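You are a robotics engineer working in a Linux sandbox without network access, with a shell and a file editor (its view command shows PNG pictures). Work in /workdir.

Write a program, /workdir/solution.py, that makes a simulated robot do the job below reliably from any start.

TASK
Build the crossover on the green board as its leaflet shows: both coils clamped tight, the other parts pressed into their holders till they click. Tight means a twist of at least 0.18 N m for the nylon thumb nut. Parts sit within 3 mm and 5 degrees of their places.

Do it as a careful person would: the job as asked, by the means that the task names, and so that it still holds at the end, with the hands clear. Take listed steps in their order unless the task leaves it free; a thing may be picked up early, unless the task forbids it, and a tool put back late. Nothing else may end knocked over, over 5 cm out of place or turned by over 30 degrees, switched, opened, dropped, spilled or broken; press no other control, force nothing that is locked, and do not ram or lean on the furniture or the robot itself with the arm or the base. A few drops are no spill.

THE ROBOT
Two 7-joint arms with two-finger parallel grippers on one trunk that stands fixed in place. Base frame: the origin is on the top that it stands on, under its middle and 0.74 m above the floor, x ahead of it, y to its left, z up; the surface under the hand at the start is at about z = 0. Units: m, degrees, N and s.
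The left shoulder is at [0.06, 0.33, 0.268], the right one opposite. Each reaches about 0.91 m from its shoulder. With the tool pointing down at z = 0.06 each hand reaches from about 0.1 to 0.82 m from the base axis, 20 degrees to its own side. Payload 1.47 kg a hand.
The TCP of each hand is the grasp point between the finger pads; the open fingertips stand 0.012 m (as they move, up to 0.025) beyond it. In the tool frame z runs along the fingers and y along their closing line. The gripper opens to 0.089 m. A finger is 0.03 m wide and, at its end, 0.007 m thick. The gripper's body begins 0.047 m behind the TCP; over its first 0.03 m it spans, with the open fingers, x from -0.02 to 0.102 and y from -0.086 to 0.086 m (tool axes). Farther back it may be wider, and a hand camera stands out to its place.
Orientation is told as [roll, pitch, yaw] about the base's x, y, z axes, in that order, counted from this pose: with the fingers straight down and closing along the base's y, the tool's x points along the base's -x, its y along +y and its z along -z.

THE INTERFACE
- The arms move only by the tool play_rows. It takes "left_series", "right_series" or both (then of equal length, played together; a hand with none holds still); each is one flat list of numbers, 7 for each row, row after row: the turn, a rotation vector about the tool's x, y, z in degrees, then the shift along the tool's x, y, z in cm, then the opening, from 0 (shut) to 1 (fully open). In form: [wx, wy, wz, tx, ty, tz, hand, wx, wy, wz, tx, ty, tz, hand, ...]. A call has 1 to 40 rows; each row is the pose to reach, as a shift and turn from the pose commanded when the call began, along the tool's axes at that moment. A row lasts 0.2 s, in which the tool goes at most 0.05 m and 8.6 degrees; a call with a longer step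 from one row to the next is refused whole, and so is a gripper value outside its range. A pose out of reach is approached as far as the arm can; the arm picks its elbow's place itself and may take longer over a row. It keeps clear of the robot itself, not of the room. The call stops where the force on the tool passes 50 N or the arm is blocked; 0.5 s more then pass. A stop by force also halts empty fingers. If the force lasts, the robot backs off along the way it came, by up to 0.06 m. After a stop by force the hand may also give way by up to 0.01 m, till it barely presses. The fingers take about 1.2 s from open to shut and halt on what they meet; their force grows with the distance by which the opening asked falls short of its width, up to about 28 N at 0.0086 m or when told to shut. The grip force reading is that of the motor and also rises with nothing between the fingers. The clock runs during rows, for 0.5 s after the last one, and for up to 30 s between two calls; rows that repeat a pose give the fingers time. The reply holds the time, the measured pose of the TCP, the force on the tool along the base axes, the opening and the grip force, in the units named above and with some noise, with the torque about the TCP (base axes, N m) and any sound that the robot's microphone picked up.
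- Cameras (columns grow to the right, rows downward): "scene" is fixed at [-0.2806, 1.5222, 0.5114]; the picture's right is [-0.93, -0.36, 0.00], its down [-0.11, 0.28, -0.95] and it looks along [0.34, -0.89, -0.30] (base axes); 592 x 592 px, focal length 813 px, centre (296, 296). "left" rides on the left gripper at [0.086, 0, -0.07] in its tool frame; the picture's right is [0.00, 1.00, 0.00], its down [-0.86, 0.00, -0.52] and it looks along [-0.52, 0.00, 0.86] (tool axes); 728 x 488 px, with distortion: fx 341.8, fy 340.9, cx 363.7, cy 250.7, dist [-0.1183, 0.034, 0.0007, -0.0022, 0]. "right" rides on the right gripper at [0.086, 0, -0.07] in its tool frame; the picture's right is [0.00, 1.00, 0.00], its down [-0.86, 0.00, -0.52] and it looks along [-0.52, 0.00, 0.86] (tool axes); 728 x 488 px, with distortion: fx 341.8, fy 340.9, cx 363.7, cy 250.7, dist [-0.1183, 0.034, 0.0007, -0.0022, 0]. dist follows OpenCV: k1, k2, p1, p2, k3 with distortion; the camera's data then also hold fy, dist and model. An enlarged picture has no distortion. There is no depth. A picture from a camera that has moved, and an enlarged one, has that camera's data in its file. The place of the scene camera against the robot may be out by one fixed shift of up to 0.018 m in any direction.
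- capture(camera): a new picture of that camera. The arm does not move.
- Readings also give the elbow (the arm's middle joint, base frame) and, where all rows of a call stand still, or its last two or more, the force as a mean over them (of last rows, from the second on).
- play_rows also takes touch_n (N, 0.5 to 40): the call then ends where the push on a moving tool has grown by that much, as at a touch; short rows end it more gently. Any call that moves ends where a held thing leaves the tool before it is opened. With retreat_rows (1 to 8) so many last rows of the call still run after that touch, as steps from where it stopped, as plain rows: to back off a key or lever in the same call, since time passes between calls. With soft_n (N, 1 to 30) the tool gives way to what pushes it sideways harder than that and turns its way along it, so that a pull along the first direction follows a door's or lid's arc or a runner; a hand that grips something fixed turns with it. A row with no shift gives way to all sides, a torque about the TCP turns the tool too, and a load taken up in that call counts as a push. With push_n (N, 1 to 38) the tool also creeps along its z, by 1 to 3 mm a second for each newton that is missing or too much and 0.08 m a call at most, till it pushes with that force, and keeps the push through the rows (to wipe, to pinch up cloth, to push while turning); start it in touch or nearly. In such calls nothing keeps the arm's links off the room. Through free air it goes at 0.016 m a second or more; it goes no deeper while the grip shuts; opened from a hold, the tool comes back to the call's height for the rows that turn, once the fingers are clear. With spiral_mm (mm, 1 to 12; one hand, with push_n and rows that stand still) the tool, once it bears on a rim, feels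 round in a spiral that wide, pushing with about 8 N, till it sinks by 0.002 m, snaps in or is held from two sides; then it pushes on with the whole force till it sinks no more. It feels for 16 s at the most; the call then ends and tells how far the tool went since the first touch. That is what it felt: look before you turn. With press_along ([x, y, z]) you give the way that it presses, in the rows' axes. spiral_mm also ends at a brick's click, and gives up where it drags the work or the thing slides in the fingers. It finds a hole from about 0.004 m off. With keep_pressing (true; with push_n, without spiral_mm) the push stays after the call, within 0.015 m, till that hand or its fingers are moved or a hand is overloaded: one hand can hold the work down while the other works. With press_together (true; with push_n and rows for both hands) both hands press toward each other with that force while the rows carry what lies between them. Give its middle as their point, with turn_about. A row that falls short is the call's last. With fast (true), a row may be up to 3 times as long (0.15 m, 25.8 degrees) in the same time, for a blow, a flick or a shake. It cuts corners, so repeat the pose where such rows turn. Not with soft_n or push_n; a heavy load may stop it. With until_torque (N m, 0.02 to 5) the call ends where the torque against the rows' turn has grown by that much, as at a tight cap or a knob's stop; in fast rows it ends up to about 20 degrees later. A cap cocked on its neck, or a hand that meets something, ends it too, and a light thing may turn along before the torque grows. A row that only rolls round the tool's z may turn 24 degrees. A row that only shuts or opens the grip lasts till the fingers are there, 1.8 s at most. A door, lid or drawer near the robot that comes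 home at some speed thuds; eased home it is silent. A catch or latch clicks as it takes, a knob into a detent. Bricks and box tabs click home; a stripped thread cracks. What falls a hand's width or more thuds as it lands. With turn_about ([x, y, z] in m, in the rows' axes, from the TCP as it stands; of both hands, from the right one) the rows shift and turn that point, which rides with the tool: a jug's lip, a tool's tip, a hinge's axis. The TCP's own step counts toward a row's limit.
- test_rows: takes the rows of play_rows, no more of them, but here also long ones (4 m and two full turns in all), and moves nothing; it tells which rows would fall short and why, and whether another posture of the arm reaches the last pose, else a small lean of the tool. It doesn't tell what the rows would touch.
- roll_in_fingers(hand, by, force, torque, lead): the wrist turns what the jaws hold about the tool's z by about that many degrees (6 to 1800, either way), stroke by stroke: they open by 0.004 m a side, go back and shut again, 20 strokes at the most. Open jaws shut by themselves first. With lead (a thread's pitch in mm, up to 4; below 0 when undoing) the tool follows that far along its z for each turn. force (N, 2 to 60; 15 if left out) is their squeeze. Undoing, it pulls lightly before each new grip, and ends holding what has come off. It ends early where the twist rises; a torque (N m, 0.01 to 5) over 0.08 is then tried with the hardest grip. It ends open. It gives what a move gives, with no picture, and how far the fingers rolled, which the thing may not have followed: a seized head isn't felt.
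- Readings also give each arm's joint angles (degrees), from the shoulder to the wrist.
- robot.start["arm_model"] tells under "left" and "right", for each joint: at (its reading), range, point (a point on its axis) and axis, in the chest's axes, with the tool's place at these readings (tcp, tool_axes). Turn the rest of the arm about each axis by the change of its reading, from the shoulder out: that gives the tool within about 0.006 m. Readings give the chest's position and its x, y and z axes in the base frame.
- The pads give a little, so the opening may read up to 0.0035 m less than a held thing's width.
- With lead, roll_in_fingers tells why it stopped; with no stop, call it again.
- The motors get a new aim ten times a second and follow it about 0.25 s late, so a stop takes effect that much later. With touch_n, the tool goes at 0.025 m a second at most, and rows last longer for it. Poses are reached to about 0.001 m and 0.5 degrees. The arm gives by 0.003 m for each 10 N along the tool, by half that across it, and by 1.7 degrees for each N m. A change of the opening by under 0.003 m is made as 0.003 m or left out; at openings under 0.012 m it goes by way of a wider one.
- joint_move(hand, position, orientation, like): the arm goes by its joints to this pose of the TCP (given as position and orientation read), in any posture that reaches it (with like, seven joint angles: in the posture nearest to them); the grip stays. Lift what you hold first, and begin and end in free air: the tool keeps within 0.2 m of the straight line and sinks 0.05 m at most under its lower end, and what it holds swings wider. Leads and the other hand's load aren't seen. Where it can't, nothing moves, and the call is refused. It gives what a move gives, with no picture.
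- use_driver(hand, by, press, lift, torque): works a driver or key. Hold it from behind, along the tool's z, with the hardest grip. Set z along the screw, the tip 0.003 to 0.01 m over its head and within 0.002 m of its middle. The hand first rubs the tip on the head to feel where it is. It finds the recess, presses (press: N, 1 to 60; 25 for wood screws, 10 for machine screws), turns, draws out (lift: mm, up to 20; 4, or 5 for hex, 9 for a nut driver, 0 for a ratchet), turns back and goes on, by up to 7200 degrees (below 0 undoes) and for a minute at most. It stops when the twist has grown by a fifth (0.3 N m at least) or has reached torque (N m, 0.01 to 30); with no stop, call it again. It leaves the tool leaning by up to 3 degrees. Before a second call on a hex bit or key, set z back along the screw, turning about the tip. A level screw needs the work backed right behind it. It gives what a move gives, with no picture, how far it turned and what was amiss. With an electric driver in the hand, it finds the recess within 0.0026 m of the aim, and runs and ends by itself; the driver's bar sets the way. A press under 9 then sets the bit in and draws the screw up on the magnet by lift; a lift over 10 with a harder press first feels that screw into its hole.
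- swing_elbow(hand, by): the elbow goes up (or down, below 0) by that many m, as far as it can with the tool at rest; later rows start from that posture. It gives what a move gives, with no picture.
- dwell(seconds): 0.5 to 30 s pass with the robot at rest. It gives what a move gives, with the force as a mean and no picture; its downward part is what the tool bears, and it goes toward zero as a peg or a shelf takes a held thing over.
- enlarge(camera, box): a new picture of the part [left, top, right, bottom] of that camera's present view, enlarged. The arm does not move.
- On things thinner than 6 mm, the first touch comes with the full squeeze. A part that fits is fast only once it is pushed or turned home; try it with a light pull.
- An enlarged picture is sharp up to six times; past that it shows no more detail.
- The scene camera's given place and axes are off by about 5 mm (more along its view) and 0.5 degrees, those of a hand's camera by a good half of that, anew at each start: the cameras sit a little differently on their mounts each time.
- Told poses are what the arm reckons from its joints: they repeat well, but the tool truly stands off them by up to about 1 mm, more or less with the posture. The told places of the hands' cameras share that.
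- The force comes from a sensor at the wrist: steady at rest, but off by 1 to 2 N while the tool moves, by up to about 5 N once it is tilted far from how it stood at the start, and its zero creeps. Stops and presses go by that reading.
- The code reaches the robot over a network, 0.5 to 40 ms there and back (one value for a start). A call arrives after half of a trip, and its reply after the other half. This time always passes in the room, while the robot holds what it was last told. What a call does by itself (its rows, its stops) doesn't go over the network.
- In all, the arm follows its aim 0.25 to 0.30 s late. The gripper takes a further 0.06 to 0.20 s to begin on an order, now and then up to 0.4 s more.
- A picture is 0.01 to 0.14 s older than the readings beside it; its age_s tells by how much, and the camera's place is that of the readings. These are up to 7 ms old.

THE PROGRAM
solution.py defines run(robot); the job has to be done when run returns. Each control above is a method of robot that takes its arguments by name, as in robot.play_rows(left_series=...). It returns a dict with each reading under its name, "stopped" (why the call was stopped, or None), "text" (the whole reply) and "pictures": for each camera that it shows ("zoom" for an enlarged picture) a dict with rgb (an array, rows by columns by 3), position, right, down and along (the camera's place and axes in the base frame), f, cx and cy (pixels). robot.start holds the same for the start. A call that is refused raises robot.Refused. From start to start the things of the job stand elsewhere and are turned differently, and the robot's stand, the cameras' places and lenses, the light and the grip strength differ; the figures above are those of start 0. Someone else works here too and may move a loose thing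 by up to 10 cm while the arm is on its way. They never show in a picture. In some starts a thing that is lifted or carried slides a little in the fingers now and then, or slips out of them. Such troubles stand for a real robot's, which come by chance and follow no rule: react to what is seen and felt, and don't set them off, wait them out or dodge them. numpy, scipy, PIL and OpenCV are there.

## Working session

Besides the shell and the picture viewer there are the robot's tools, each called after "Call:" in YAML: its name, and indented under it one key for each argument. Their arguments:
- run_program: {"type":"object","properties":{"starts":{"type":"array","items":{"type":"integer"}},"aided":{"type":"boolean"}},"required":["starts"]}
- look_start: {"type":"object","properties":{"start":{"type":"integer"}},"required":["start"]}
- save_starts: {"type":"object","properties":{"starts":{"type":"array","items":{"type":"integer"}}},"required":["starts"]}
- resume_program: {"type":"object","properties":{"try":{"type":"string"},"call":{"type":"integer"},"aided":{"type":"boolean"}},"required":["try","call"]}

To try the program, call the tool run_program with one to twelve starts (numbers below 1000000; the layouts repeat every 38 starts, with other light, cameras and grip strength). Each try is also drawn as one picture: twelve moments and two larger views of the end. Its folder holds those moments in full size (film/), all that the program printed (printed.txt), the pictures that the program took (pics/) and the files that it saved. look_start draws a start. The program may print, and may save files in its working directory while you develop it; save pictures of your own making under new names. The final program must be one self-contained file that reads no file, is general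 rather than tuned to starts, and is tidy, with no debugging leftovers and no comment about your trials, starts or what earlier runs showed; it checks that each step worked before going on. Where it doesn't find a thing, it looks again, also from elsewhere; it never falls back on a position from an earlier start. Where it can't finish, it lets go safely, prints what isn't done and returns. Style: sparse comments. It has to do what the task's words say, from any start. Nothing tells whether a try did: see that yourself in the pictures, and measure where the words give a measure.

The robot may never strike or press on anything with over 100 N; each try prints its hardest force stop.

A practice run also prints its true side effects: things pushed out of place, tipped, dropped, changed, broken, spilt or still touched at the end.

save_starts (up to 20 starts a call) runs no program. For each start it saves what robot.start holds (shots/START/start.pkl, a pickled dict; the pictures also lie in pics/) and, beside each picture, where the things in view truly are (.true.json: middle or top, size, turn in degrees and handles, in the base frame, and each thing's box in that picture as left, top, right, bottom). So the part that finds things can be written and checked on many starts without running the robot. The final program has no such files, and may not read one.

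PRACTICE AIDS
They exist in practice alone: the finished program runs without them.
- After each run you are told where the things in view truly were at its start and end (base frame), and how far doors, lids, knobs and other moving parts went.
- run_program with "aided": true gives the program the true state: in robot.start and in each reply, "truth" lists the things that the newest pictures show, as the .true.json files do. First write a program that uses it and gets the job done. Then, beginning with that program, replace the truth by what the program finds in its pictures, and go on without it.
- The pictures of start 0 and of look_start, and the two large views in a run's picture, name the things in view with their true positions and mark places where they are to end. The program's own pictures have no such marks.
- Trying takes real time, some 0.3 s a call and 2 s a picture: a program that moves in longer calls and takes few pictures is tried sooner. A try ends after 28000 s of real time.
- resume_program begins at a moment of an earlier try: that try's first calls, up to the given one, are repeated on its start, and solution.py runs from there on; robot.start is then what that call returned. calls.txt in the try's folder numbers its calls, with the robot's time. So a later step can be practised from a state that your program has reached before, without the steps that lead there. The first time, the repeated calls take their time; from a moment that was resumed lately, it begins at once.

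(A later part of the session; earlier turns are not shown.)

```bash
cd /workdir && cat src/a_head.py src/b_arm.py
```

```text
"""Builds the loudspeaker crossover in the order of its leaflet.

Coils and nuts are put on with one hand. The other parts lie on their backs, so one hand
picks each up and holds it upright for the other, which presses it into its holder.
"""
from collections import namedtuple
from dataclasses import dataclass
from itertools import product

import cv2
import numpy as np
from scipy.sparse.csgraph import dijkstra

X, Y, Z = np.eye(3)
MM = 0.001
OPEN = 0.089

# A part's axes: x along its length, y out of its labelled face, z up as it stands on the board.
Kind = namedtuple('Kind', 'name shape size colour')
LARGE_COIL = Kind('large coil', 'disc', (0.058, 0.058, 0.028), 'coil')
SMALL_COIL = Kind('small coil', 'disc', (0.044, 0.044, 0.020), 'coil')
NUT = Kind('thumb nut', 'disc', (0.026, 0.026, 0.016), 'white')
WHITE_RESISTOR = Kind('white resistor', 'box', (0.060, 0.014, 0.019), 'white')
GREEN_RESISTOR = Kind('green resistor', 'box', (0.046, 0.012, 0.018), 'green')
PLUG = Kind('plug', 'box', (0.026, 0.014, 0.022), 'orange')
RED_FILM = Kind('red capacitor', 'box', (0.042, 0.022, 0.032), 'red')
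YELLOW_FILM = Kind('yellow capacitor', 'box', (0.032, 0.016, 0.026), 'yellow')
BLUE_CAN = Kind('blue capacitor', 'can', (0.030, 0.030, 0.046), 'blue')
BLACK_CAN = Kind('black capacitor', 'can', (0.022, 0.022, 0.036), 'black')

# Places on the board, from the middle of its top; x runs toward the row of the coils.
Step = namedtuple('Step', 'kind label place')
STEPS = [
    Step(LARGE_COIL, 'L1', (0.035, 0.080, 0)),
    Step(SMALL_COIL, 'L2', (0.042, -0.088, 0)),
    Step(NUT, 'L1', (0.035, 0.080, LARGE_COIL.size[2])),
    Step(NUT, 'L2', (0.042, -0.088, SMALL_COIL.size[2])),
    Step(WHITE_RESISTOR, 'R1', (-0.008, -0.008, 0)),
    Step(GREEN_RESISTOR, 'R2', (-0.052, -0.008, 0)),
    Step(PLUG, 'IN', (-0.064, 0.088, 0)),
    Step(PLUG, 'OUT', (-0.056, -0.088, 0)),
    Step(RED_FILM, 'C3', (-0.026, 0.078, 0)),
    Step(YELLOW_FILM, 'C4', (-0.012, -0.086, 0)),
    Step(BLUE_CAN, 'C1', (0.046, 0.012, 0)),
    Step(BLACK_CAN, 'C2', (0.046, -0.036, 0)),
]
BOARD_TOP = 0.021
BOARD_HALF = (0.079, 0.124)
STUD_OVER_COIL = 0.009
RIM_HEIGHT = {'box': 0.006, 'can': 0.008}
RIM_WIDTH = {'box': 0.0035, 'can': 0.00405}
NUT_TORQUE = 0.25
LEAFLET_LEAN = 26.5
SURVEY_FLOOR = 0.28
MOVES_PER_STEP = 24


class Trouble(Exception):
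    """A step went wrong and may be tried again."""


class NoWay(Trouble):
    """An arm cannot get where it was sent."""


class Stuck(Exception):
    """The job cannot go on."""


@dataclass(eq=False)
class Thing:
    kind: Kind
    pose: np.ndarray
    seated: bool = False
    lost: bool = False


# ---------------------------------------------------------------- geometry

def pose(rotation, position):
    matrix = np.eye(4)
    matrix[:3, :3], matrix[:3, 3] = rotation, position
    return matrix


def shift(vector):
    return pose(np.eye(3), vector)


def turn(degrees):
    return pose(cv2.Rodrigues(np.radians(np.asarray(degrees, float)))[0], 0)


def frame(x, z, position):
    return pose(np.column_stack([x, np.cross(z, x), z]), position)


def heading(degrees):
    return turn(degrees * Z)[:3, 0]


def downward(position, yaw):
    return frame(-heading(yaw), -Z, position)


def unit(vectors):
    return vectors / np.maximum(np.linalg.norm(vectors, axis=-1, keepdims=True), 1e-12)


def placed(matrix, points):
    return np.asarray(points) @ matrix[:3, :3].T + matrix[:3, 3]


def rotation_of(matrix):
    return np.degrees(cv2.Rodrigues(np.ascontiguousarray(matrix[:3, :3]))[0].ravel())


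def from_angles(position, angles):
    roll, pitch, yaw = angles
    return shift(position) @ turn(yaw * Z) @ turn(pitch * Y) @ turn(roll * X) @ downward(0, 0)


def to_angles(tool):
    rest = tool @ downward(0, 0)
    yaw = np.degrees(np.arctan2(rest[1, 0], rest[0, 0]))
    rest = turn(-yaw * Z) @ rest
    roll, pitch = np.degrees(np.arctan2([-rest[1, 2], -rest[2, 0]], [rest[1, 1], rest[0, 0]]))
    return [float(roll), float(pitch), float(yaw)]


inverse = np.linalg.inv
Solid = namedtuple('Solid', 'pose half round')


def block(matrix, size, rounded=False):
    half = np.array(size) / 2
    return Solid(matrix, half, half[0] * rounded)


def solid_of(kind, matrix):
    return block(matrix, kind.size, kind.shape != 'box')


def distances(points, solids):
    """Distance of each point from each solid, zero inside."""
    frames = inverse([solid.pose for solid in solids]).astype(np.float32)
    radius = np.float32([solid.round for solid in solids])
    core = np.float32([solid.half - (solid.round, solid.round, 0) for solid in solids])
    flat = np.float32(points).reshape(-1, 3)
    x, y, z = (np.maximum(np.abs(flat @ frames[:, i, :3].T + frames[:, i, 3]) - core[:, i], 0) ** 2 for i in range(3))
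    return np.sqrt(np.maximum(np.sqrt(x + y) - radius, 0) ** 2 + z).reshape(*np.shape(points)[:-1], len(solids))


def ball_gaps(middles, radii, others, other_radii):
    """Least gap between two sets of balls, for each row of the first."""
    squares = (middles ** 2).sum(2)[..., None] + (others ** 2).sum(2)[:, None] - 2 * middles @ others.transpose(0, 2, 1)
    return ((np.sqrt(np.abs(squares)) - other_radii).min(2) - radii).min(1)


def reach_along(kind, matrix, direction):
    """How far a part extends from its middle in a direction."""
    local = np.abs(direction @ matrix[:3, :3]) * kind.size / 2
    return local.sum() if kind.shape == 'box' else np.hypot(*local[:2]) + local[2]


def grip_width(kind, hold):
    return 2 * reach_along(kind, np.eye(4), hold[:3, 1])


# ---------------------------------------------------------------- the robot

FINGER_HALF = 0.015
CAMERA_MOUNT = pose(np.column_stack([Y, unit(np.array([-0.857, 0, -0.515])), unit(np.array([-0.515, 0, 0.857]))]),
                    (0.086, 0, -0.07))
TRUNK = [
    block(shift((0, 0, 0.025)), (0.102, 0.102, 0.05), True),
    block(shift((0, 0, 0.07)), (0.08, 0.08, 0.04), True),
    block(shift((-0.024, 0, 0.098)), (0.205, 0.068, 0.036)),
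    block(shift((-0.01, 0, 0.1)) @ turn(-13 * Y) @ shift(0.4 * Z), (0.056, 0.056, 0.8), True),
]


def fingertip(width):
    """How far the fingertips stand beyond the TCP at this opening."""
    return np.sqrt(0.055 ** 2 - (width / 2 - 0.0085) ** 2) - 0.0295


def hand_balls(width):
    """Balls (x, y, z, radius) in the tool's frame that cover the hand."""
    tip, side = fingertip(width), width / 2
    half = [(x, side + 0.0035, tip - back, 0.0035)
            for x in (-0.0115, -0.004, 0.004, 0.0115) for back in (0.0035, 0.011)]
    half += [(x, side + 0.007, tip - back, 0.008) for x in (-0.008, 0.008) for back in (0.024, 0.037)]
    half += [(0, side + 0.013, tip - 0.05, 0.015), (0, side + 0.021, -0.048, 0.019), (0, side + 0.021, -0.068, 0.021),
             (0, 0.025, -0.095, 0.04), (0, 0.012, -0.13, 0.044), (0.086, 0.011, -0.068, 0.022)]
    middle = [(0.075, 0, -0.1, 0.02), (0.055, 0, -0.13, 0.02), (0, 0, -0.17, 0.045), (0, 0, -0.22, 0.047),
              (0, 0, -0.26, 0.05)]
    return np.vstack([half, np.multiply(half, (1, -1, 1, 1)), middle])


class Arm:
    LINK_RADII = np.array([0.06, 0.06, 0.06, 0.058, 0.056, 0.056, 0.054, 0.056, 0.056, 0.052, 0.04, 0.046, 0.052])
    UPPER_ARM, WRIST = 5, 10
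    SEEDS = np.radians([(0, 0, swivel, 120, *wrist, 0) for swivel in (0, 25, -25, 55, -55)
                        for wrist in ((0, 55), (160 * np.sign(-swivel or 1), -35))])

    def __init__(self, name, start):
        model, chest = start['arm_model'][name], np.array(start['chest position'])
        self.name = name
        self.axes = unit(np.array(model['axis']))
        self.points = np.array(model['point']) + chest
        self.at = np.radians(model['at'])
        self.low, self.high = np.radians(model['range']).T
        u, _, v = np.linalg.svd(np.transpose(model['tool_axes']))
        self.tool_at = pose(u @ v, np.array(model['tcp']) + chest)
        self.cross = np.cross(np.eye(3), self.axes[:, None])
        self.base = self.points[0] * (1, 1, 0)
        self.side = np.sign(self.base[1])
        self.pedestal = [block(shift(self.base + 0.006 * Z), (0.128, 0.128, 0.012), True),
                         block(shift(self.base + 0.12 * Z), (0.135, 0.135, 0.24), True),
                         block(shift(self.base + (-0.065, 0, 0.03)), (0.06, 0.07, 0.06))]
        self.mount = CAMERA_MOUNT
        self.load = self.hold = None
        self.read(start)
        self.aim, self.opening = self.tool, min(self.width, OPEN)
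        self.rest_pose = downward((0.24, 0.54 * self.side, 0.4), 170 * self.side)
        self.rest = self.postures(self.rest_pose[None])[0][0]

    def read(self, reply):
        self.tool = from_angles(reply[self.name + '_position'], reply[self.name + '_orientation'])
        self.joints = np.radians(reply[self.name + '_joint angles'])
        self.width = reply[self.name + '_grip_width']
        self.force = np.array(reply[self.name + '_contact_force'])

    def forward(self, joints):
        angles = (joints - self.at)[..., None, None]
        turns = np.eye(3) + np.sin(angles) * self.cross + (1 - np.cos(angles)) * (self.cross @ self.cross)
        chain = np.tile(np.eye(4), (len(joints), 1, 1))
        axes, points = np.empty((2, len(joints), 7, 3))
        for i in range(7):
            axes[:, i] = chain[:, :3, :3] @ self.axes[i]
            points[:, i] = chain[:, :3, :3] @ self.points[i] + chain[:, :3, 3]
            chain[:, :3, :3] = chain[:, :3, :3] @ turns[:, i]
            chain[:, :3, 3] = points[:, i] - chain[:, :3, :3] @ self.points[i]
        return chain @ self.tool_at, axes, points

    @staticmethod
    def least_motion(columns, error):
        error = error * 0.1 / np.maximum(np.linalg.norm(error, axis=1, keepdims=True), 0.1)
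        normal = columns.transpose(0, 2, 1) @ columns + 2e-4 * np.eye(6)
        return (columns @ np.linalg.solve(normal, error[..., None]))[..., 0]

    def follow(self, goals, joints, rounds=6):
        """Postures that rows lead to from these, and whether they reach the goals."""
        for _ in range(rounds):
            tools, axes, points = self.forward(joints)
            twist = np.cross(tools[:, :3, :3], goals[:, :3, :3], axis=1).sum(2)
            error = np.hstack([goals[:, :3, 3] - tools[:, :3, 3], 0.1 * twist])
            columns = np.dstack([np.cross(axes, tools[:, None, :3, 3] - points), 0.2 * axes])
            joints = joints + self.least_motion(columns, error)
        return joints, (np.linalg.norm(error, axis=1) < MM) & self.in_range(joints)

    def in_range(self, joints):
        return ((joints > self.low + 0.04) & (joints < self.high - 0.04)).all(-1)

    @staticmethod
    def awkwardness(joints):
        """Grows with a swivelled elbow, a rolled forearm, a stretched arm and a wrist near its singularity."""
        return (0.6 * np.abs(joints[:, 2]) + 0.4 * np.abs(joints[:, 4]) + 2 * np.maximum(0.9 - joints[:, 3], 0)
                + 4 * np.maximum(0.35 - np.abs(np.sin(joints[:, 5])), 0))

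    def postures(self, goals):
        """All postures found for the goals, and the goal that each belongs to."""
        lines, line_of = np.unique(goals[:, :3, 2:].round(5) + 0.0, axis=0, return_inverse=True)
        seeds = len(self.SEEDS)
        lines, joints = np.repeat(lines, seeds, 0), np.tile(self.SEEDS, (len(lines), 1))
        wrist = lines[..., 1] - 0.25 * lines[..., 0] - self.base
        joints[:, 0] = np.arctan2(wrist[:, 1], wrist[:, 0]) * self.axes[0, 2] - joints[:, 2]
        for _ in range(20):
            tools, axes, points = self.forward(joints)
            pointing = tools[:, None, :3, 2]
            error = np.hstack([lines[..., 1] - tools[:, :3, 3], 0.2 * (lines[..., 0] - pointing[:, 0])])
            columns = np.dstack([np.cross(axes, tools[:, None, :3, 3] - points), 0.2 * np.cross(axes, pointing)])
            columns[:, 2] = 0
            joints = joints + self.least_motion(columns, error)
        index = np.repeat(np.arange(len(goals)), seeds)
        rows = line_of.ravel()[index] * seeds + np.tile(np.arange(seeds), len(goals))
        have, want, joints = tools[rows, :3, 0], goals[index, :3, 0], joints[rows]
        joints[:, 6] += np.arctan2((np.cross(have, want) * axes[rows, 6]).sum(1), (have * want).sum(1))
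        joints = (joints + np.pi) % (2 * np.pi) - np.pi
        found = (np.linalg.norm(error[rows], axis=1) < 0.5 * MM) & self.in_range(joints)
        return joints[found], index[found]

    def balls(self, joints, width):
        """Middles and radii of balls that cover the links (first) and the hand."""
        tools, axes, points = self.forward(joints)
        shoulder, elbow, wrist = points[:, 1], points[:, 3], points[:, 5]
        bend = wrist + axes[:, 4] * ((elbow - wrist) * axes[:, 4]).sum(1, keepdims=True) * 0.72
        upper, fore, outer = points[:, 2] - shoulder, wrist - bend, self.side * axes
        links = [shoulder, shoulder - 0.075 * outer[:, 1], shoulder + 0.27 * upper - 0.055 * outer[:, 1],
                 shoulder + 0.5 * upper - 0.01 * outer[:, 1], shoulder + 0.75 * upper, elbow, elbow + 0.07 * outer[:, 3],
                 (elbow + bend) / 2 + 0.05 * outer[:, 3], bend, bend + 0.33 * fore,
                 bend + 0.68 * fore + 0.055 * outer[:, 5], wrist + 0.055 * outer[:, 5], wrist]
        hand = hand_balls(width)
        if self.load:
            hand = np.vstack([hand, [*inverse(self.hold)[:3, 3], np.linalg.norm(self.load.kind.size) / 2]])
        middles = hand[:, :3] @ tools[:, :3, :3].transpose(0, 2, 1) + tools[:, None, :3, 3]
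        return np.hstack([np.stack(links, 1), middles]), np.r_[self.LINK_RADII, hand[:, 3]]
```

```bash
cd /workdir && cat src/d_motion.py src/e_plan.py
```

```text
# ---------------------------------------------------------------- moving without collisions

Way = namedtuple('Way', 'cost arm joints hover goal')
HOVER = 0.085
LEAST_GAP = 0.0015
TRANSIT_GAP = 0.02
JOINT_SWEEP = (0.7, 0.7, 0.4, 0.5, 0.3, 0.3, 0.12)


def board_solids(board):
    solids = [block(board @ shift(-BOARD_TOP / 2 * Z), (0.201, 0.291, BOARD_TOP))]
    for kind, _, place in STEPS:
        if kind.shape != 'disc':
            rim, height = 2 * RIM_WIDTH[kind.shape], RIM_HEIGHT[kind.shape]
            size = (kind.size[1] + rim, kind.size[0] + rim, 2 * height)
            solids.append(block(board @ shift(place), size, kind.shape == 'can'))
        elif kind is not NUT:
            solids.append(block(board @ shift(place), (0.006, 0.006, 2 * (kind.size[2] + STUD_OVER_COIL)), True))
    return solids


def leaflet_solids(foot):
    return [block(foot @ turn(LEAFLET_LEAN * Y) @ shift((0.003, 0, 0.149)), (0.016, 0.43, 0.31)),
            block(foot @ shift((0.14, 0, 0.08)), (0.12, 0.42, 0.16))]


class Mover:
    def __init__(self, robot):
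        self.robot = robot
        self.arms = [Arm(name, robot.start) for name in ('left', 'right')]
        self.things, self.scenery, self.barred, self.board = [], [], [], None
        self.floor = SURVEY_FLOOR
        self.random = np.random.default_rng(0)

    def other(self, arm):
        return self.arms[arm is self.arms[0]]

    def solids(self, skip=None):
        loads = [arm.load for arm in self.arms]
        solids = TRUNK + self.arms[0].pedestal + self.arms[1].pedestal + self.scenery
        solids += [solid_of(thing.kind, thing.pose) for thing in self.things if thing not in (skip, *loads)]
        return solids + (board_solids(self.board) if self.board is not None else [])

    def gaps(self, arm, joints, width, skip=None, neighbour=None):
        """Least distance of the arm from anything around it, and from the table."""
        middles, radii = arm.balls(joints, width)
        upper, wrist, other = arm.UPPER_ARM, arm.WRIST, self.other(arm)
        others, other_radii = neighbour or other.balls(other.rest[None], OPEN)
        big, others_big = radii > 0.004, other_radii > 0.004
        other_radii = other_radii + np.where(other_radii > 0.044, 0.03, 0.01)
        lowest = (middles[..., 2] - radii).min(initial=1)
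        solids = [solid for solid in self.solids(skip) if solid.pose[2, 3] + np.linalg.norm(solid.half) > lowest - 0.04]
        gaps = [(distances(middles[:, upper:], solids).min(2) - radii[upper:]).min(1),
                ball_gaps(middles[:, wrist:], radii[wrist:], middles[:, :upper], radii[:upper] + 0.016),
                ball_gaps(middles[:, big], radii[big], others[:, others_big], other_radii[others_big])]
        return np.min(gaps, 0), (middles[..., 2] - radii)[:, wrist:].min(1) - self.floor

    def hand_gaps(self, goals, width, skip):
        hand = hand_balls(width)
        middles = hand[:, :3] @ goals[:, :3, :3].transpose(0, 2, 1) + goals[:, None, :3, 3]
        return (distances(middles, self.solids(skip)).min(2) - hand[:, 3]).min(1)

    def ways(self, arm, goals, width, back=HOVER, skip=None, neighbour=None, straight=False):
        """For each goal, the best way to come to it from a hover pose; None where there is none."""
        goals, ways = np.array(goals), [None] * len(goals)
        away = unit((0 if straight else Z) - goals[:, :3, 2]) * back
        allowed = self.hand_gaps(goals, width, skip) > LEAST_GAP
        for barred in [goal for owner, goal in self.barred if owner is arm]:
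            allowed &= np.abs((goals - barred) * (1, 1, 1, 60)).max((1, 2)) > 0.2
        if not allowed.any():
            return ways
        joints, index = arm.postures(goals[allowed])
        index, cost = np.flatnonzero(allowed)[index], arm.awkwardness(joints)
        load, arm.load = arm.load, None
        for part in (0, 0.15, 0.4, 0.65, 1) if back else (1,):
            if not len(index):
                break
            stops = goals[index]
            stops[:, :3, 3] += away[index] * part
            joints, reached = arm.follow(stops, joints, 4 if part else 1)
            gap, height = self.gaps(arm, joints, width, skip or load, neighbour)
            cost += 20 * np.maximum(0.012 - gap, 0)
            keep = reached & (gap > LEAST_GAP) & (height > 0.5 * MM)
            for k in np.flatnonzero(keep & (part > 0.5)):
                i, total = index[k], cost[k] + 0.15 * np.abs(joints[k] - arm.joints).max() + 3 * (1 - part)
                if not ways[i] or total < ways[i].cost:
                    ways[i] = Way(total, arm, joints[k], stops[k], goals[i])
            joints, index, cost = joints[keep], index[keep], cost[keep]
        arm.load = load
        return ways

    def best_way(self, *arguments, **options):
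        return min(filter(None, self.ways(*arguments, **options)), key=lambda way: way.cost, default=None)

    def passable(self, arm, start, end, neighbour):
        sweep = (np.abs(end - start) * JOINT_SWEEP).max()
        parts = np.linspace(0, 1, int(sweep / 0.02) + 3)
        path = start + parts[:, None] * (end - start)
        places = arm.forward(path)[0][:, :3, 3]
        line = places[0] + parts[:, None] * (places[-1] - places[0])
        if np.linalg.norm(places - line, axis=1).max() > 0.17 or places[:, 2].min() < line[:, 2].min() - 0.04:
            return False
        gap = np.minimum(*self.gaps(arm, path, arm.width, neighbour=neighbour))
        near_ends = np.minimum(gap[0] + 0.1 * sweep * parts, gap[-1] + 0.1 * sweep * (1 - parts)) - 3 * MM
        return (gap >= np.minimum(near_ends, TRANSIT_GAP)).all()

    def waypoints(self, arm, start, end, neighbour):
        """Clear postures near both ends and between them."""
        along, raised, astray = self.random.random((3, 240, 1))
        vias = start + np.clip(1.6 * along - 0.3, 0, 1) * (end - start)
        vias[:, 1:6] += raised * (arm.rest - vias)[:, 1:6] * np.sin(np.pi * along)
        vias += self.random.normal(0, 0.5, vias.shape) * astray
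        gap = np.minimum(*self.gaps(arm, vias, arm.width, None, neighbour))
        return vias[arm.in_range(vias) & (gap > 1.3 * TRANSIT_GAP) & (np.abs(np.sin(vias[:, 5])) > 0.2)][:90]

    def route(self, arm, end, detour):
        """Postures that lead to the given one along clear, straight lines of the joints."""
        other = self.other(arm)
        neighbour = other.balls(other.joints[None], other.width)
        if not detour and self.passable(arm, arm.joints, end, neighbour):
            return [end]
        nodes = np.vstack([arm.joints, end, self.waypoints(arm, arm.joints, end, neighbour)])
        lengths = np.linalg.norm((nodes - nodes[:, None]) * JOINT_SWEEP, axis=2) + 0.25
        lengths[0, 1] = lengths[1, 0] = 0
        clear = set()
        for _ in range(400):
            onward, path = dijkstra(lengths, indices=1, return_predecessors=True)[1], [0]
            if onward[0] < 0:
                break
            while path[-1] != 1:
                path.append(onward[path[-1]])
            for a, b in sorted(set(zip(path, path[1:])) - clear, key=min):
                if not self.passable(arm, nodes[a], nodes[b], neighbour):
                    lengths[a, b] = lengths[b, a] = 0
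                    break
                clear.add((a, b))
            else:
                return [*nodes[path[1:-1]], end]
        raise NoWay(f'no clear route for the {arm.name} arm')

    def call(self, control, **arguments):
        try:
            reply = getattr(self.robot, control)(**arguments)
        except self.robot.Refused as refusal:
            raise NoWay(f'{control} was refused: {refusal}') from None
        for arm in self.arms:
            arm.read(reply)
        return reply

    def check_load(self, arm):
        if arm.load and arm.width < min(arm.load.kind.size) / 2:
            thing, arm.load = arm.load, None
            thing.pose, thing.lost = arm.tool @ inverse(arm.hold), True
            raise Trouble(f'the {thing.kind.name} slipped out of the {arm.name} hand')

    def travel(self, arm, joints, goal):
        for attempt in range(3):
            try:
                for via in self.route(arm, joints, detour=attempt > 0):
                    self.swing(arm, via, goal if via is joints else None)
                return
            except NoWay:
                if attempt == 2:
                    raise

    def swing(self, arm, joints, goal=None):
        """One line of the joints, taken in halves where the robot will not take it whole."""
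        tool = arm.forward(joints[None])[0][0] if goal is None else goal
        try:
            reply = self.call('joint_move', hand=arm.name, position=tool[:3, 3].tolist(),
                              orientation=to_angles(tool), like=np.degrees(joints).tolist())
        except NoWay:
            whole = np.abs(joints - arm.joints).max()
            if whole < 0.35:
                raise
            self.swing(arm, (arm.joints + joints) / 2)
            if np.abs(joints - arm.joints).max() > 0.8 * whole:
                raise
            return self.swing(arm, joints, goal)
        arm.aim = arm.tool if reply['stopped'] else tool
        if reply['stopped']:
            self.grip(arm, arm.opening)
            raise Trouble(f'the {arm.name} arm was stopped: {reply["stopped"]}')
        self.check_load(arm)

    def park(self, arm):
        if np.abs(arm.joints - arm.rest).max() > 0.15:
            self.travel(arm, arm.rest, arm.rest_pose)

    def hover(self, way):
        if not self.other(way.arm).load:
            self.park(self.other(way.arm))
        try:
            self.travel(way.arm, way.joints, way.hover)
        except NoWay:
            self.barred.append((way.arm, way.goal))
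            raise

    def rows(self, arm, goal, step, pause=0):
        change = inverse(arm.aim) @ goal
        spin, way = rotation_of(change), change[:3, 3]
        count = int(np.clip(np.ceil(max(np.linalg.norm(way) / step, np.linalg.norm(spin) / 8)), 1, 40 - pause))
        parts = np.minimum(np.arange(1, count + pause + 1) / count, 1)
        return {arm.name + '_series': [float(value) for part in parts
                                       for value in (*spin * part, *way * 100 * part, arm.opening / OPEN)]}

    def reaches(self, arm, goal):
        return 'short' not in self.robot.test_rows(**self.rows(arm, goal, 0.02))['text']

    def move(self, arm, goal, step=0.04, pause=0, **feel):
        reply = self.call('play_rows', **self.rows(arm, goal, step, pause), **feel)
        arm.aim = arm.tool if reply['stopped'] or 'push_n' in feel else goal
        self.check_load(arm)
        return reply

    def press(self, arm, force, pause=5, **feel):
        return self.move(arm, arm.aim, pause=pause, push_n=force, press_along=(-arm.aim[2, :3]).tolist(), **feel)

    def move_freely(self, arm, goal):
        reply = self.move(arm, goal)
        if reply['stopped'] or np.linalg.norm((arm.tool - goal)[:3, 3]) > 4 * MM:
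            if arm.load:
                self.grip(arm, arm.opening)
            raise Trouble(f'the {arm.name} hand fell short: {reply["stopped"]}')

    def grip(self, arm, opening):
        arm.opening = min(opening, OPEN)
        self.move(arm, arm.aim)


# ---------------------------------------------------------------- choosing grasps

Pick = namedtuple('Pick', 'way hold')
PLAY = 0.014
TABLE_GAP = 0.0015
EXCHANGE_GAP = 0.003
EXCHANGE_PLACES = [(0.28, 0, 0.21), (0.24, 0, 0.25), (0.3, 0, 0.34)]


def seat_pose(board, step):
    return board @ frame(Y, Z, np.add(step.place, step.kind.size[2] / 2 * Z))


def spins(kind):
    """Turns about its own axis that leave a part as it is."""
    return [turn(yaw * Z) for yaw in (range(0, 360, 20) if kind.shape != 'box' else [0])]


def top_holds(kind, height=0.0):
    """Holds from above for seating a part, with the fingertips at least this far over its foot."""
    least = {'disc': 0.002 if kind is NUT else 0.005, 'box': 0.009, 'can': 0.016}[kind.shape]
    tcp = max(least, height) - kind.size[2] / 2 + fingertip(kind.size[1])
    return [frame(side * X, -Z, tcp * Z) for side in ((1, -1) if kind.shape == 'box' else (1,))]


def is_long(kind):
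    """Whether a finger of one hand fits between the other's fingers on the part's ends."""
    return kind.size[0] > 2 * FINGER_HALF + 0.01


def side_hold(kind, face):
    """Hold on the ends of a lying part that leaves its top free for the other hand."""
    length, depth, height = kind.size
    covered = height / 2 + 0.008 if is_long(kind) else height / 2 + (0.003 if kind.shape == 'can' else -0.002)
    tcp = face * (fingertip(length) + TABLE_GAP - depth / 2) * Y + (covered - height / 2 - FINGER_HALF) * Z
    return frame(-Z, -face * Y, tcp)


def held_from_above(kind, hold):
    """Whether a part can be seated as it is held, without the fingers meeting the rim."""
    tips = placed(hold, [(side * FINGER_HALF, 0, fingertip(kind.size[1])) for side in (1, -1)])[:, 2] + kind.size[2] / 2
    return (hold[2, 2] < (-0.998 if kind is NUT else -0.96) and abs(hold[1, 1]) > 0.95 and abs(hold[0, 3]) < 0.01
            and tips.min() > RIM_HEIGHT.get(kind.shape, -0.001) + 0.001 and tips.mean() < kind.size[2] - 0.005)


def plain_hold(kind, hold):
    """The same hold, told in the axes that are usual for a round part held from above."""
    if kind.shape == 'disc' and hold[2, 2] > 0:
        hold = turn(180 * X) @ hold
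    if kind.shape != 'box' and hold[2, 2] < -0.9:
        hold = turn(-np.degrees(np.arctan2(hold[1, 0], hold[0, 0])) * Z) @ hold
    return hold


def settled(kind, matrix, floor):
    """A pose laid flat on the face that is nearest to facing down."""
    up = np.argmax(np.abs(matrix[2, :3]))
    if kind.shape != 'box':
        axis = matrix[:3, 2] * (np.sign(matrix[2, 2]) if kind.shape == 'disc' and up == 2 else 1)
        level = unit(axis * (1, 1, 0))
        flat = frame(X, Z * np.sign(axis[2]), 0) if up == 2 else frame(np.cross(Z, level), level, 0)
    else:
        rising = matrix[:3, up] * np.sign(matrix[2, up])
        flat = turn(unit(np.cross(rising, Z)) * np.degrees(np.arccos(min(rising[2], 1)))) @ matrix
    return pose(flat[:3, :3], (*matrix[:2, 3], floor + reach_along(kind, flat, Z)))


def taker_holds(kind, hold):
    """Holds from above that keep clear of the fingers that have the part now."""
    if abs(hold[0, 1]) < 0.95 or hold[2, 0] > -0.9 or kind.shape == 'disc':
        return []
    tip = fingertip(kind.size[0])
    edge = placed(hold, [(-FINGER_HALF, 0, tip), (-FINGER_HALF, 0, tip - kind.size[1] - 0.015)])
    height = 0 if is_long(kind) else edge[:, 2].max() + kind.size[2] / 2 + EXCHANGE_GAP
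    holds = top_holds(kind, height) if height < kind.size[2] - 0.007 else []
    return holds + [turn(180 * Z) @ hold for hold in holds if kind.shape == 'can']


def loose_grasp(thing, yaw, tilt, offset):
    """A tool pose that closes on a part in a level direction, tilted about it and set off to the side."""
    closing = heading(yaw)
    across = np.cross(Z, closing)
    tool = frame(across, -Z, 0) @ turn(tilt * Y)
    lean = np.sign(tilt) or 1
    corner = (-lean * FINGER_HALF, 0, fingertip(2 * reach_along(thing.kind, thing.pose, closing)))
    foot = thing.pose[:3, 3] + (TABLE_GAP - reach_along(thing.kind, thing.pose, Z)) * Z
    return shift(foot + across * (offset - lean * FINGER_HALF * (1 - abs(tilt) / 45)) - placed(tool, corner)) @ tool


def loose_grasps(thing):
    """Grasps that only serve to move a part, the plainest first, each with how poor it is."""
    level = next(axis for axis in thing.pose[:3, :3].T if abs(axis[2]) < 0.6)
    square = np.degrees(np.arctan2(level[1], level[0]))
    stands_round = thing.kind.shape != 'box' and abs(thing.pose[2, 2]) > 0.8
    rated = []
    for yaw, tilt, offset in product(range(0, 360, 10), (0, 15, -15, 30, -28, 45, 62), (0, 0.005, -0.005, 0.009, -0.009)):
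        skew = 0 if stands_round else abs((yaw + 45) % 90 - 45)
        if not (skew and tilt and offset):
            rated.append((skew / 12 + abs(tilt) / 25 + abs(offset) * 120, loose_grasp(thing, square + yaw, tilt, offset)))
    return sorted(rated, key=lambda pair: pair[0])


def resting_poses(kind):
    """Ways to lie on the table from which a part can be taken on to its place."""
    if kind.shape == 'disc':
        return [np.eye(4), turn(180 * X)]
    return [turn(90 * X), turn(-90 * X), np.eye(4)]


class Planner(Mover):
    def seating(self, arm, hold, step):
        seat = seat_pose(self.board, step)
        goals = [seat @ spin @ hold for spin in spins(step.kind)]
        return self.best_way(arm, goals, step.kind.size[1] + 0.008, straight=True)

    def seaters(self, step):
        """The holds with which each arm can seat the step's part, and how awkward that is."""
        ways = [(self.seating(arm, hold, step), hold) for arm in self.arms for hold in top_holds(step.kind)]
        return [Pick(way, hold) for way, hold in ways if way]

    def onward_picks(self, thing, poses, seaters):
        """For each pose of a part, the best pick that needs no stop on the table afterwards."""
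        kind, best = thing.kind, [None] * len(poses)
        upright = poses[0][2, 2] > 0.98
        face = np.sign(poses[0][2, 1])
        if upright:
            options = [(way.arm, way.cost, spin, hold) for way, hold in seaters for spin in spins(kind)]
        elif abs(poses[0][2, 1]) > 0.98 and kind.shape != 'disc':
            options = [(self.other(way.arm), way.cost, np.eye(4), side_hold(kind, face)) for way, _ in seaters]
        else:
            return best
        for arm in self.arms:
            mine = [(i, *option[1:]) for i in range(len(poses)) for option in options if option[0] is arm]
            if not mine:
                continue
            goals = [poses[i] @ spin @ hold for i, _, spin, hold in mine]
            ways = self.ways(arm, goals, kind.size[upright * 1] + PLAY, skip=thing)
            for way, (i, later, _, hold) in zip(ways, mine):
                if way and (best[i] is None or way.cost + later < best[i].way.cost):
                    best[i] = Pick(way._replace(cost=way.cost + later), hold)
        return best

    def laying(self, arm, thing, hold, seaters):
        """A way to lay a held part on the table so that it can be taken on from there."""
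        kind, width = thing.kind, grip_width(thing.kind, hold)
        hand = hand_balls(width)[:16]
        for spot, rest in product(self.free_spots(thing), resting_poses(kind)):
            tool = rest @ hold
            if abs(tool[2, 1]) > 0.3 or tool[2, 2] > -0.35:
                continue
            height = max(reach_along(kind, rest, Z), TABLE_GAP - (placed(tool, hand[:, :3])[:, 2] - hand[:, 3]).min())
            turns = [shift(spot) @ turn(yaw * Z) for yaw in range(0, 360, 30)]
            ways = self.ways(arm, [turned @ shift(height * Z) @ tool for turned in turns], width + PLAY, skip=thing)
            lying = shift(reach_along(kind, rest, Z) * Z) @ (np.eye(4) if kind.shape == 'disc' else rest)
            pairs = [(way, turned @ lying) for way, turned in zip(ways, turns) if way]
            if kind.shape == 'disc':
                pairs = sorted(pairs, key=lambda pair: pair[0].cost)[:1]
            if pairs and not seaters:
                return pairs[0][0]
            picks = self.onward_picks(thing, [lies for _, lies in pairs], seaters) if pairs else []
            rated = [(way.cost + pick.way.cost, way) for (way, _), pick in zip(pairs, picks) if pick]
            if rated:
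                return min(rated, key=lambda pair: pair[0])[1]
        return None

    def free_spots(self, thing):
        spots = self.bare_table()
        room = distances(spots, self.solids(thing)).min(1) - np.linalg.norm(thing.kind.size) / 2
        awkward = sum(np.maximum(np.abs(np.linalg.norm(spots - arm.base, axis=1) - 0.45) - 0.17, 0) for arm in self.arms)
        merit = np.minimum(room, 0.05) - 0.3 * awkward
        chosen = []
        for i in np.argsort(-merit):
            if room[i] > 0.015 and all(np.linalg.norm(spots[i] - spot) > 0.07 for spot in chosen):
                chosen.append(spots[i])
        return chosen[:8]

    def relay_pick(self, thing, seaters):
        """A pick after which the part can be laid down where it is easier to take."""
        picks, tried = [], 0
        for poor, grasp in loose_grasps(thing) + [(np.inf, None)]:
            while picks and picks[0].way.cost < poor + 0.8:
                pick, tried = picks.pop(0), tried + 1
                if self.laying(pick.way.arm, thing, pick.hold, seaters):
                    return pick
            if grasp is None or tried > 15:
                return None
            hold = inverse(thing.pose) @ grasp
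            width = grip_width(thing.kind, hold) + PLAY
            ways = [self.ways(arm, [grasp], width, skip=thing)[0] for arm in self.arms if width < OPEN]
            picks += [Pick(way._replace(cost=way.cost + poor), hold) for way in ways if way]
            picks.sort(key=lambda pick: pick.way.cost)

    def regrasp(self, thing, planned, hold):
        """The planned grasp on the part as it is seen now; None if it lies otherwise than thought."""
        poses = [thing.pose @ spin for spin in (spins(thing.kind) if abs(thing.pose[2, 2]) > 0.98 else [np.eye(4)])]
        goal = max((part @ hold for part in poses), key=lambda goal: (goal * planned)[:3, :3].sum())
        change = inverse(planned) @ goal
        return goal if np.linalg.norm(change[:3, 3]) < 0.02 and np.linalg.norm(rotation_of(change)) < 20 else None

    def can_descend(self, arm, goal, thing):
        joints, reached = arm.follow(goal[None], arm.joints[None], 10)
        gap, height = self.gaps(arm, joints, arm.opening, thing)
        return reached[0] and gap[0] > 0 and height[0] > 0 and self.reaches(arm, goal)

    def exchange(self, giver, holds):
        """Ways for both arms to meet with the part upright between them."""
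        taker, kind = self.other(giver), giver.load.kind
        for place in EXCHANGE_PLACES:
            parts = [shift(place) @ turn(yaw * Z) for yaw in range(0, 360, 15)]
            parts = [part for part in parts if (part @ giver.hold)[1, 2] * giver.side < -0.6]
            offers = self.ways(giver, [part @ giver.hold for part in parts], giver.width + PLAY, 0.06, straight=True)
            offers = [(way, part) for way, part in zip(offers, parts) if way]
            for offer, part in sorted(offers, key=lambda pair: pair[0].cost)[:3]:
                joints = giver.follow(offer.goal[None], offer.joints[None])[0]
                middles, radii = giver.balls(joints, giver.width)
                far = np.linalg.norm(middles[0] - place, axis=1) > 0.13
                for hold in holds:
                    back = kind.size[2] / 2 - hold[2, 3] + fingertip(kind.size[1]) + 0.03
                    take = self.ways(taker, [part @ hold], kind.size[1] + PLAY, back,
                                     neighbour=(middles[:, far], radii[far]), straight=True)[0]
                    if take:
                        return offer._replace(joints=joints[0], hover=offer.goal), Pick(take, hold)
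        raise Trouble('the hands find no place to meet')
```

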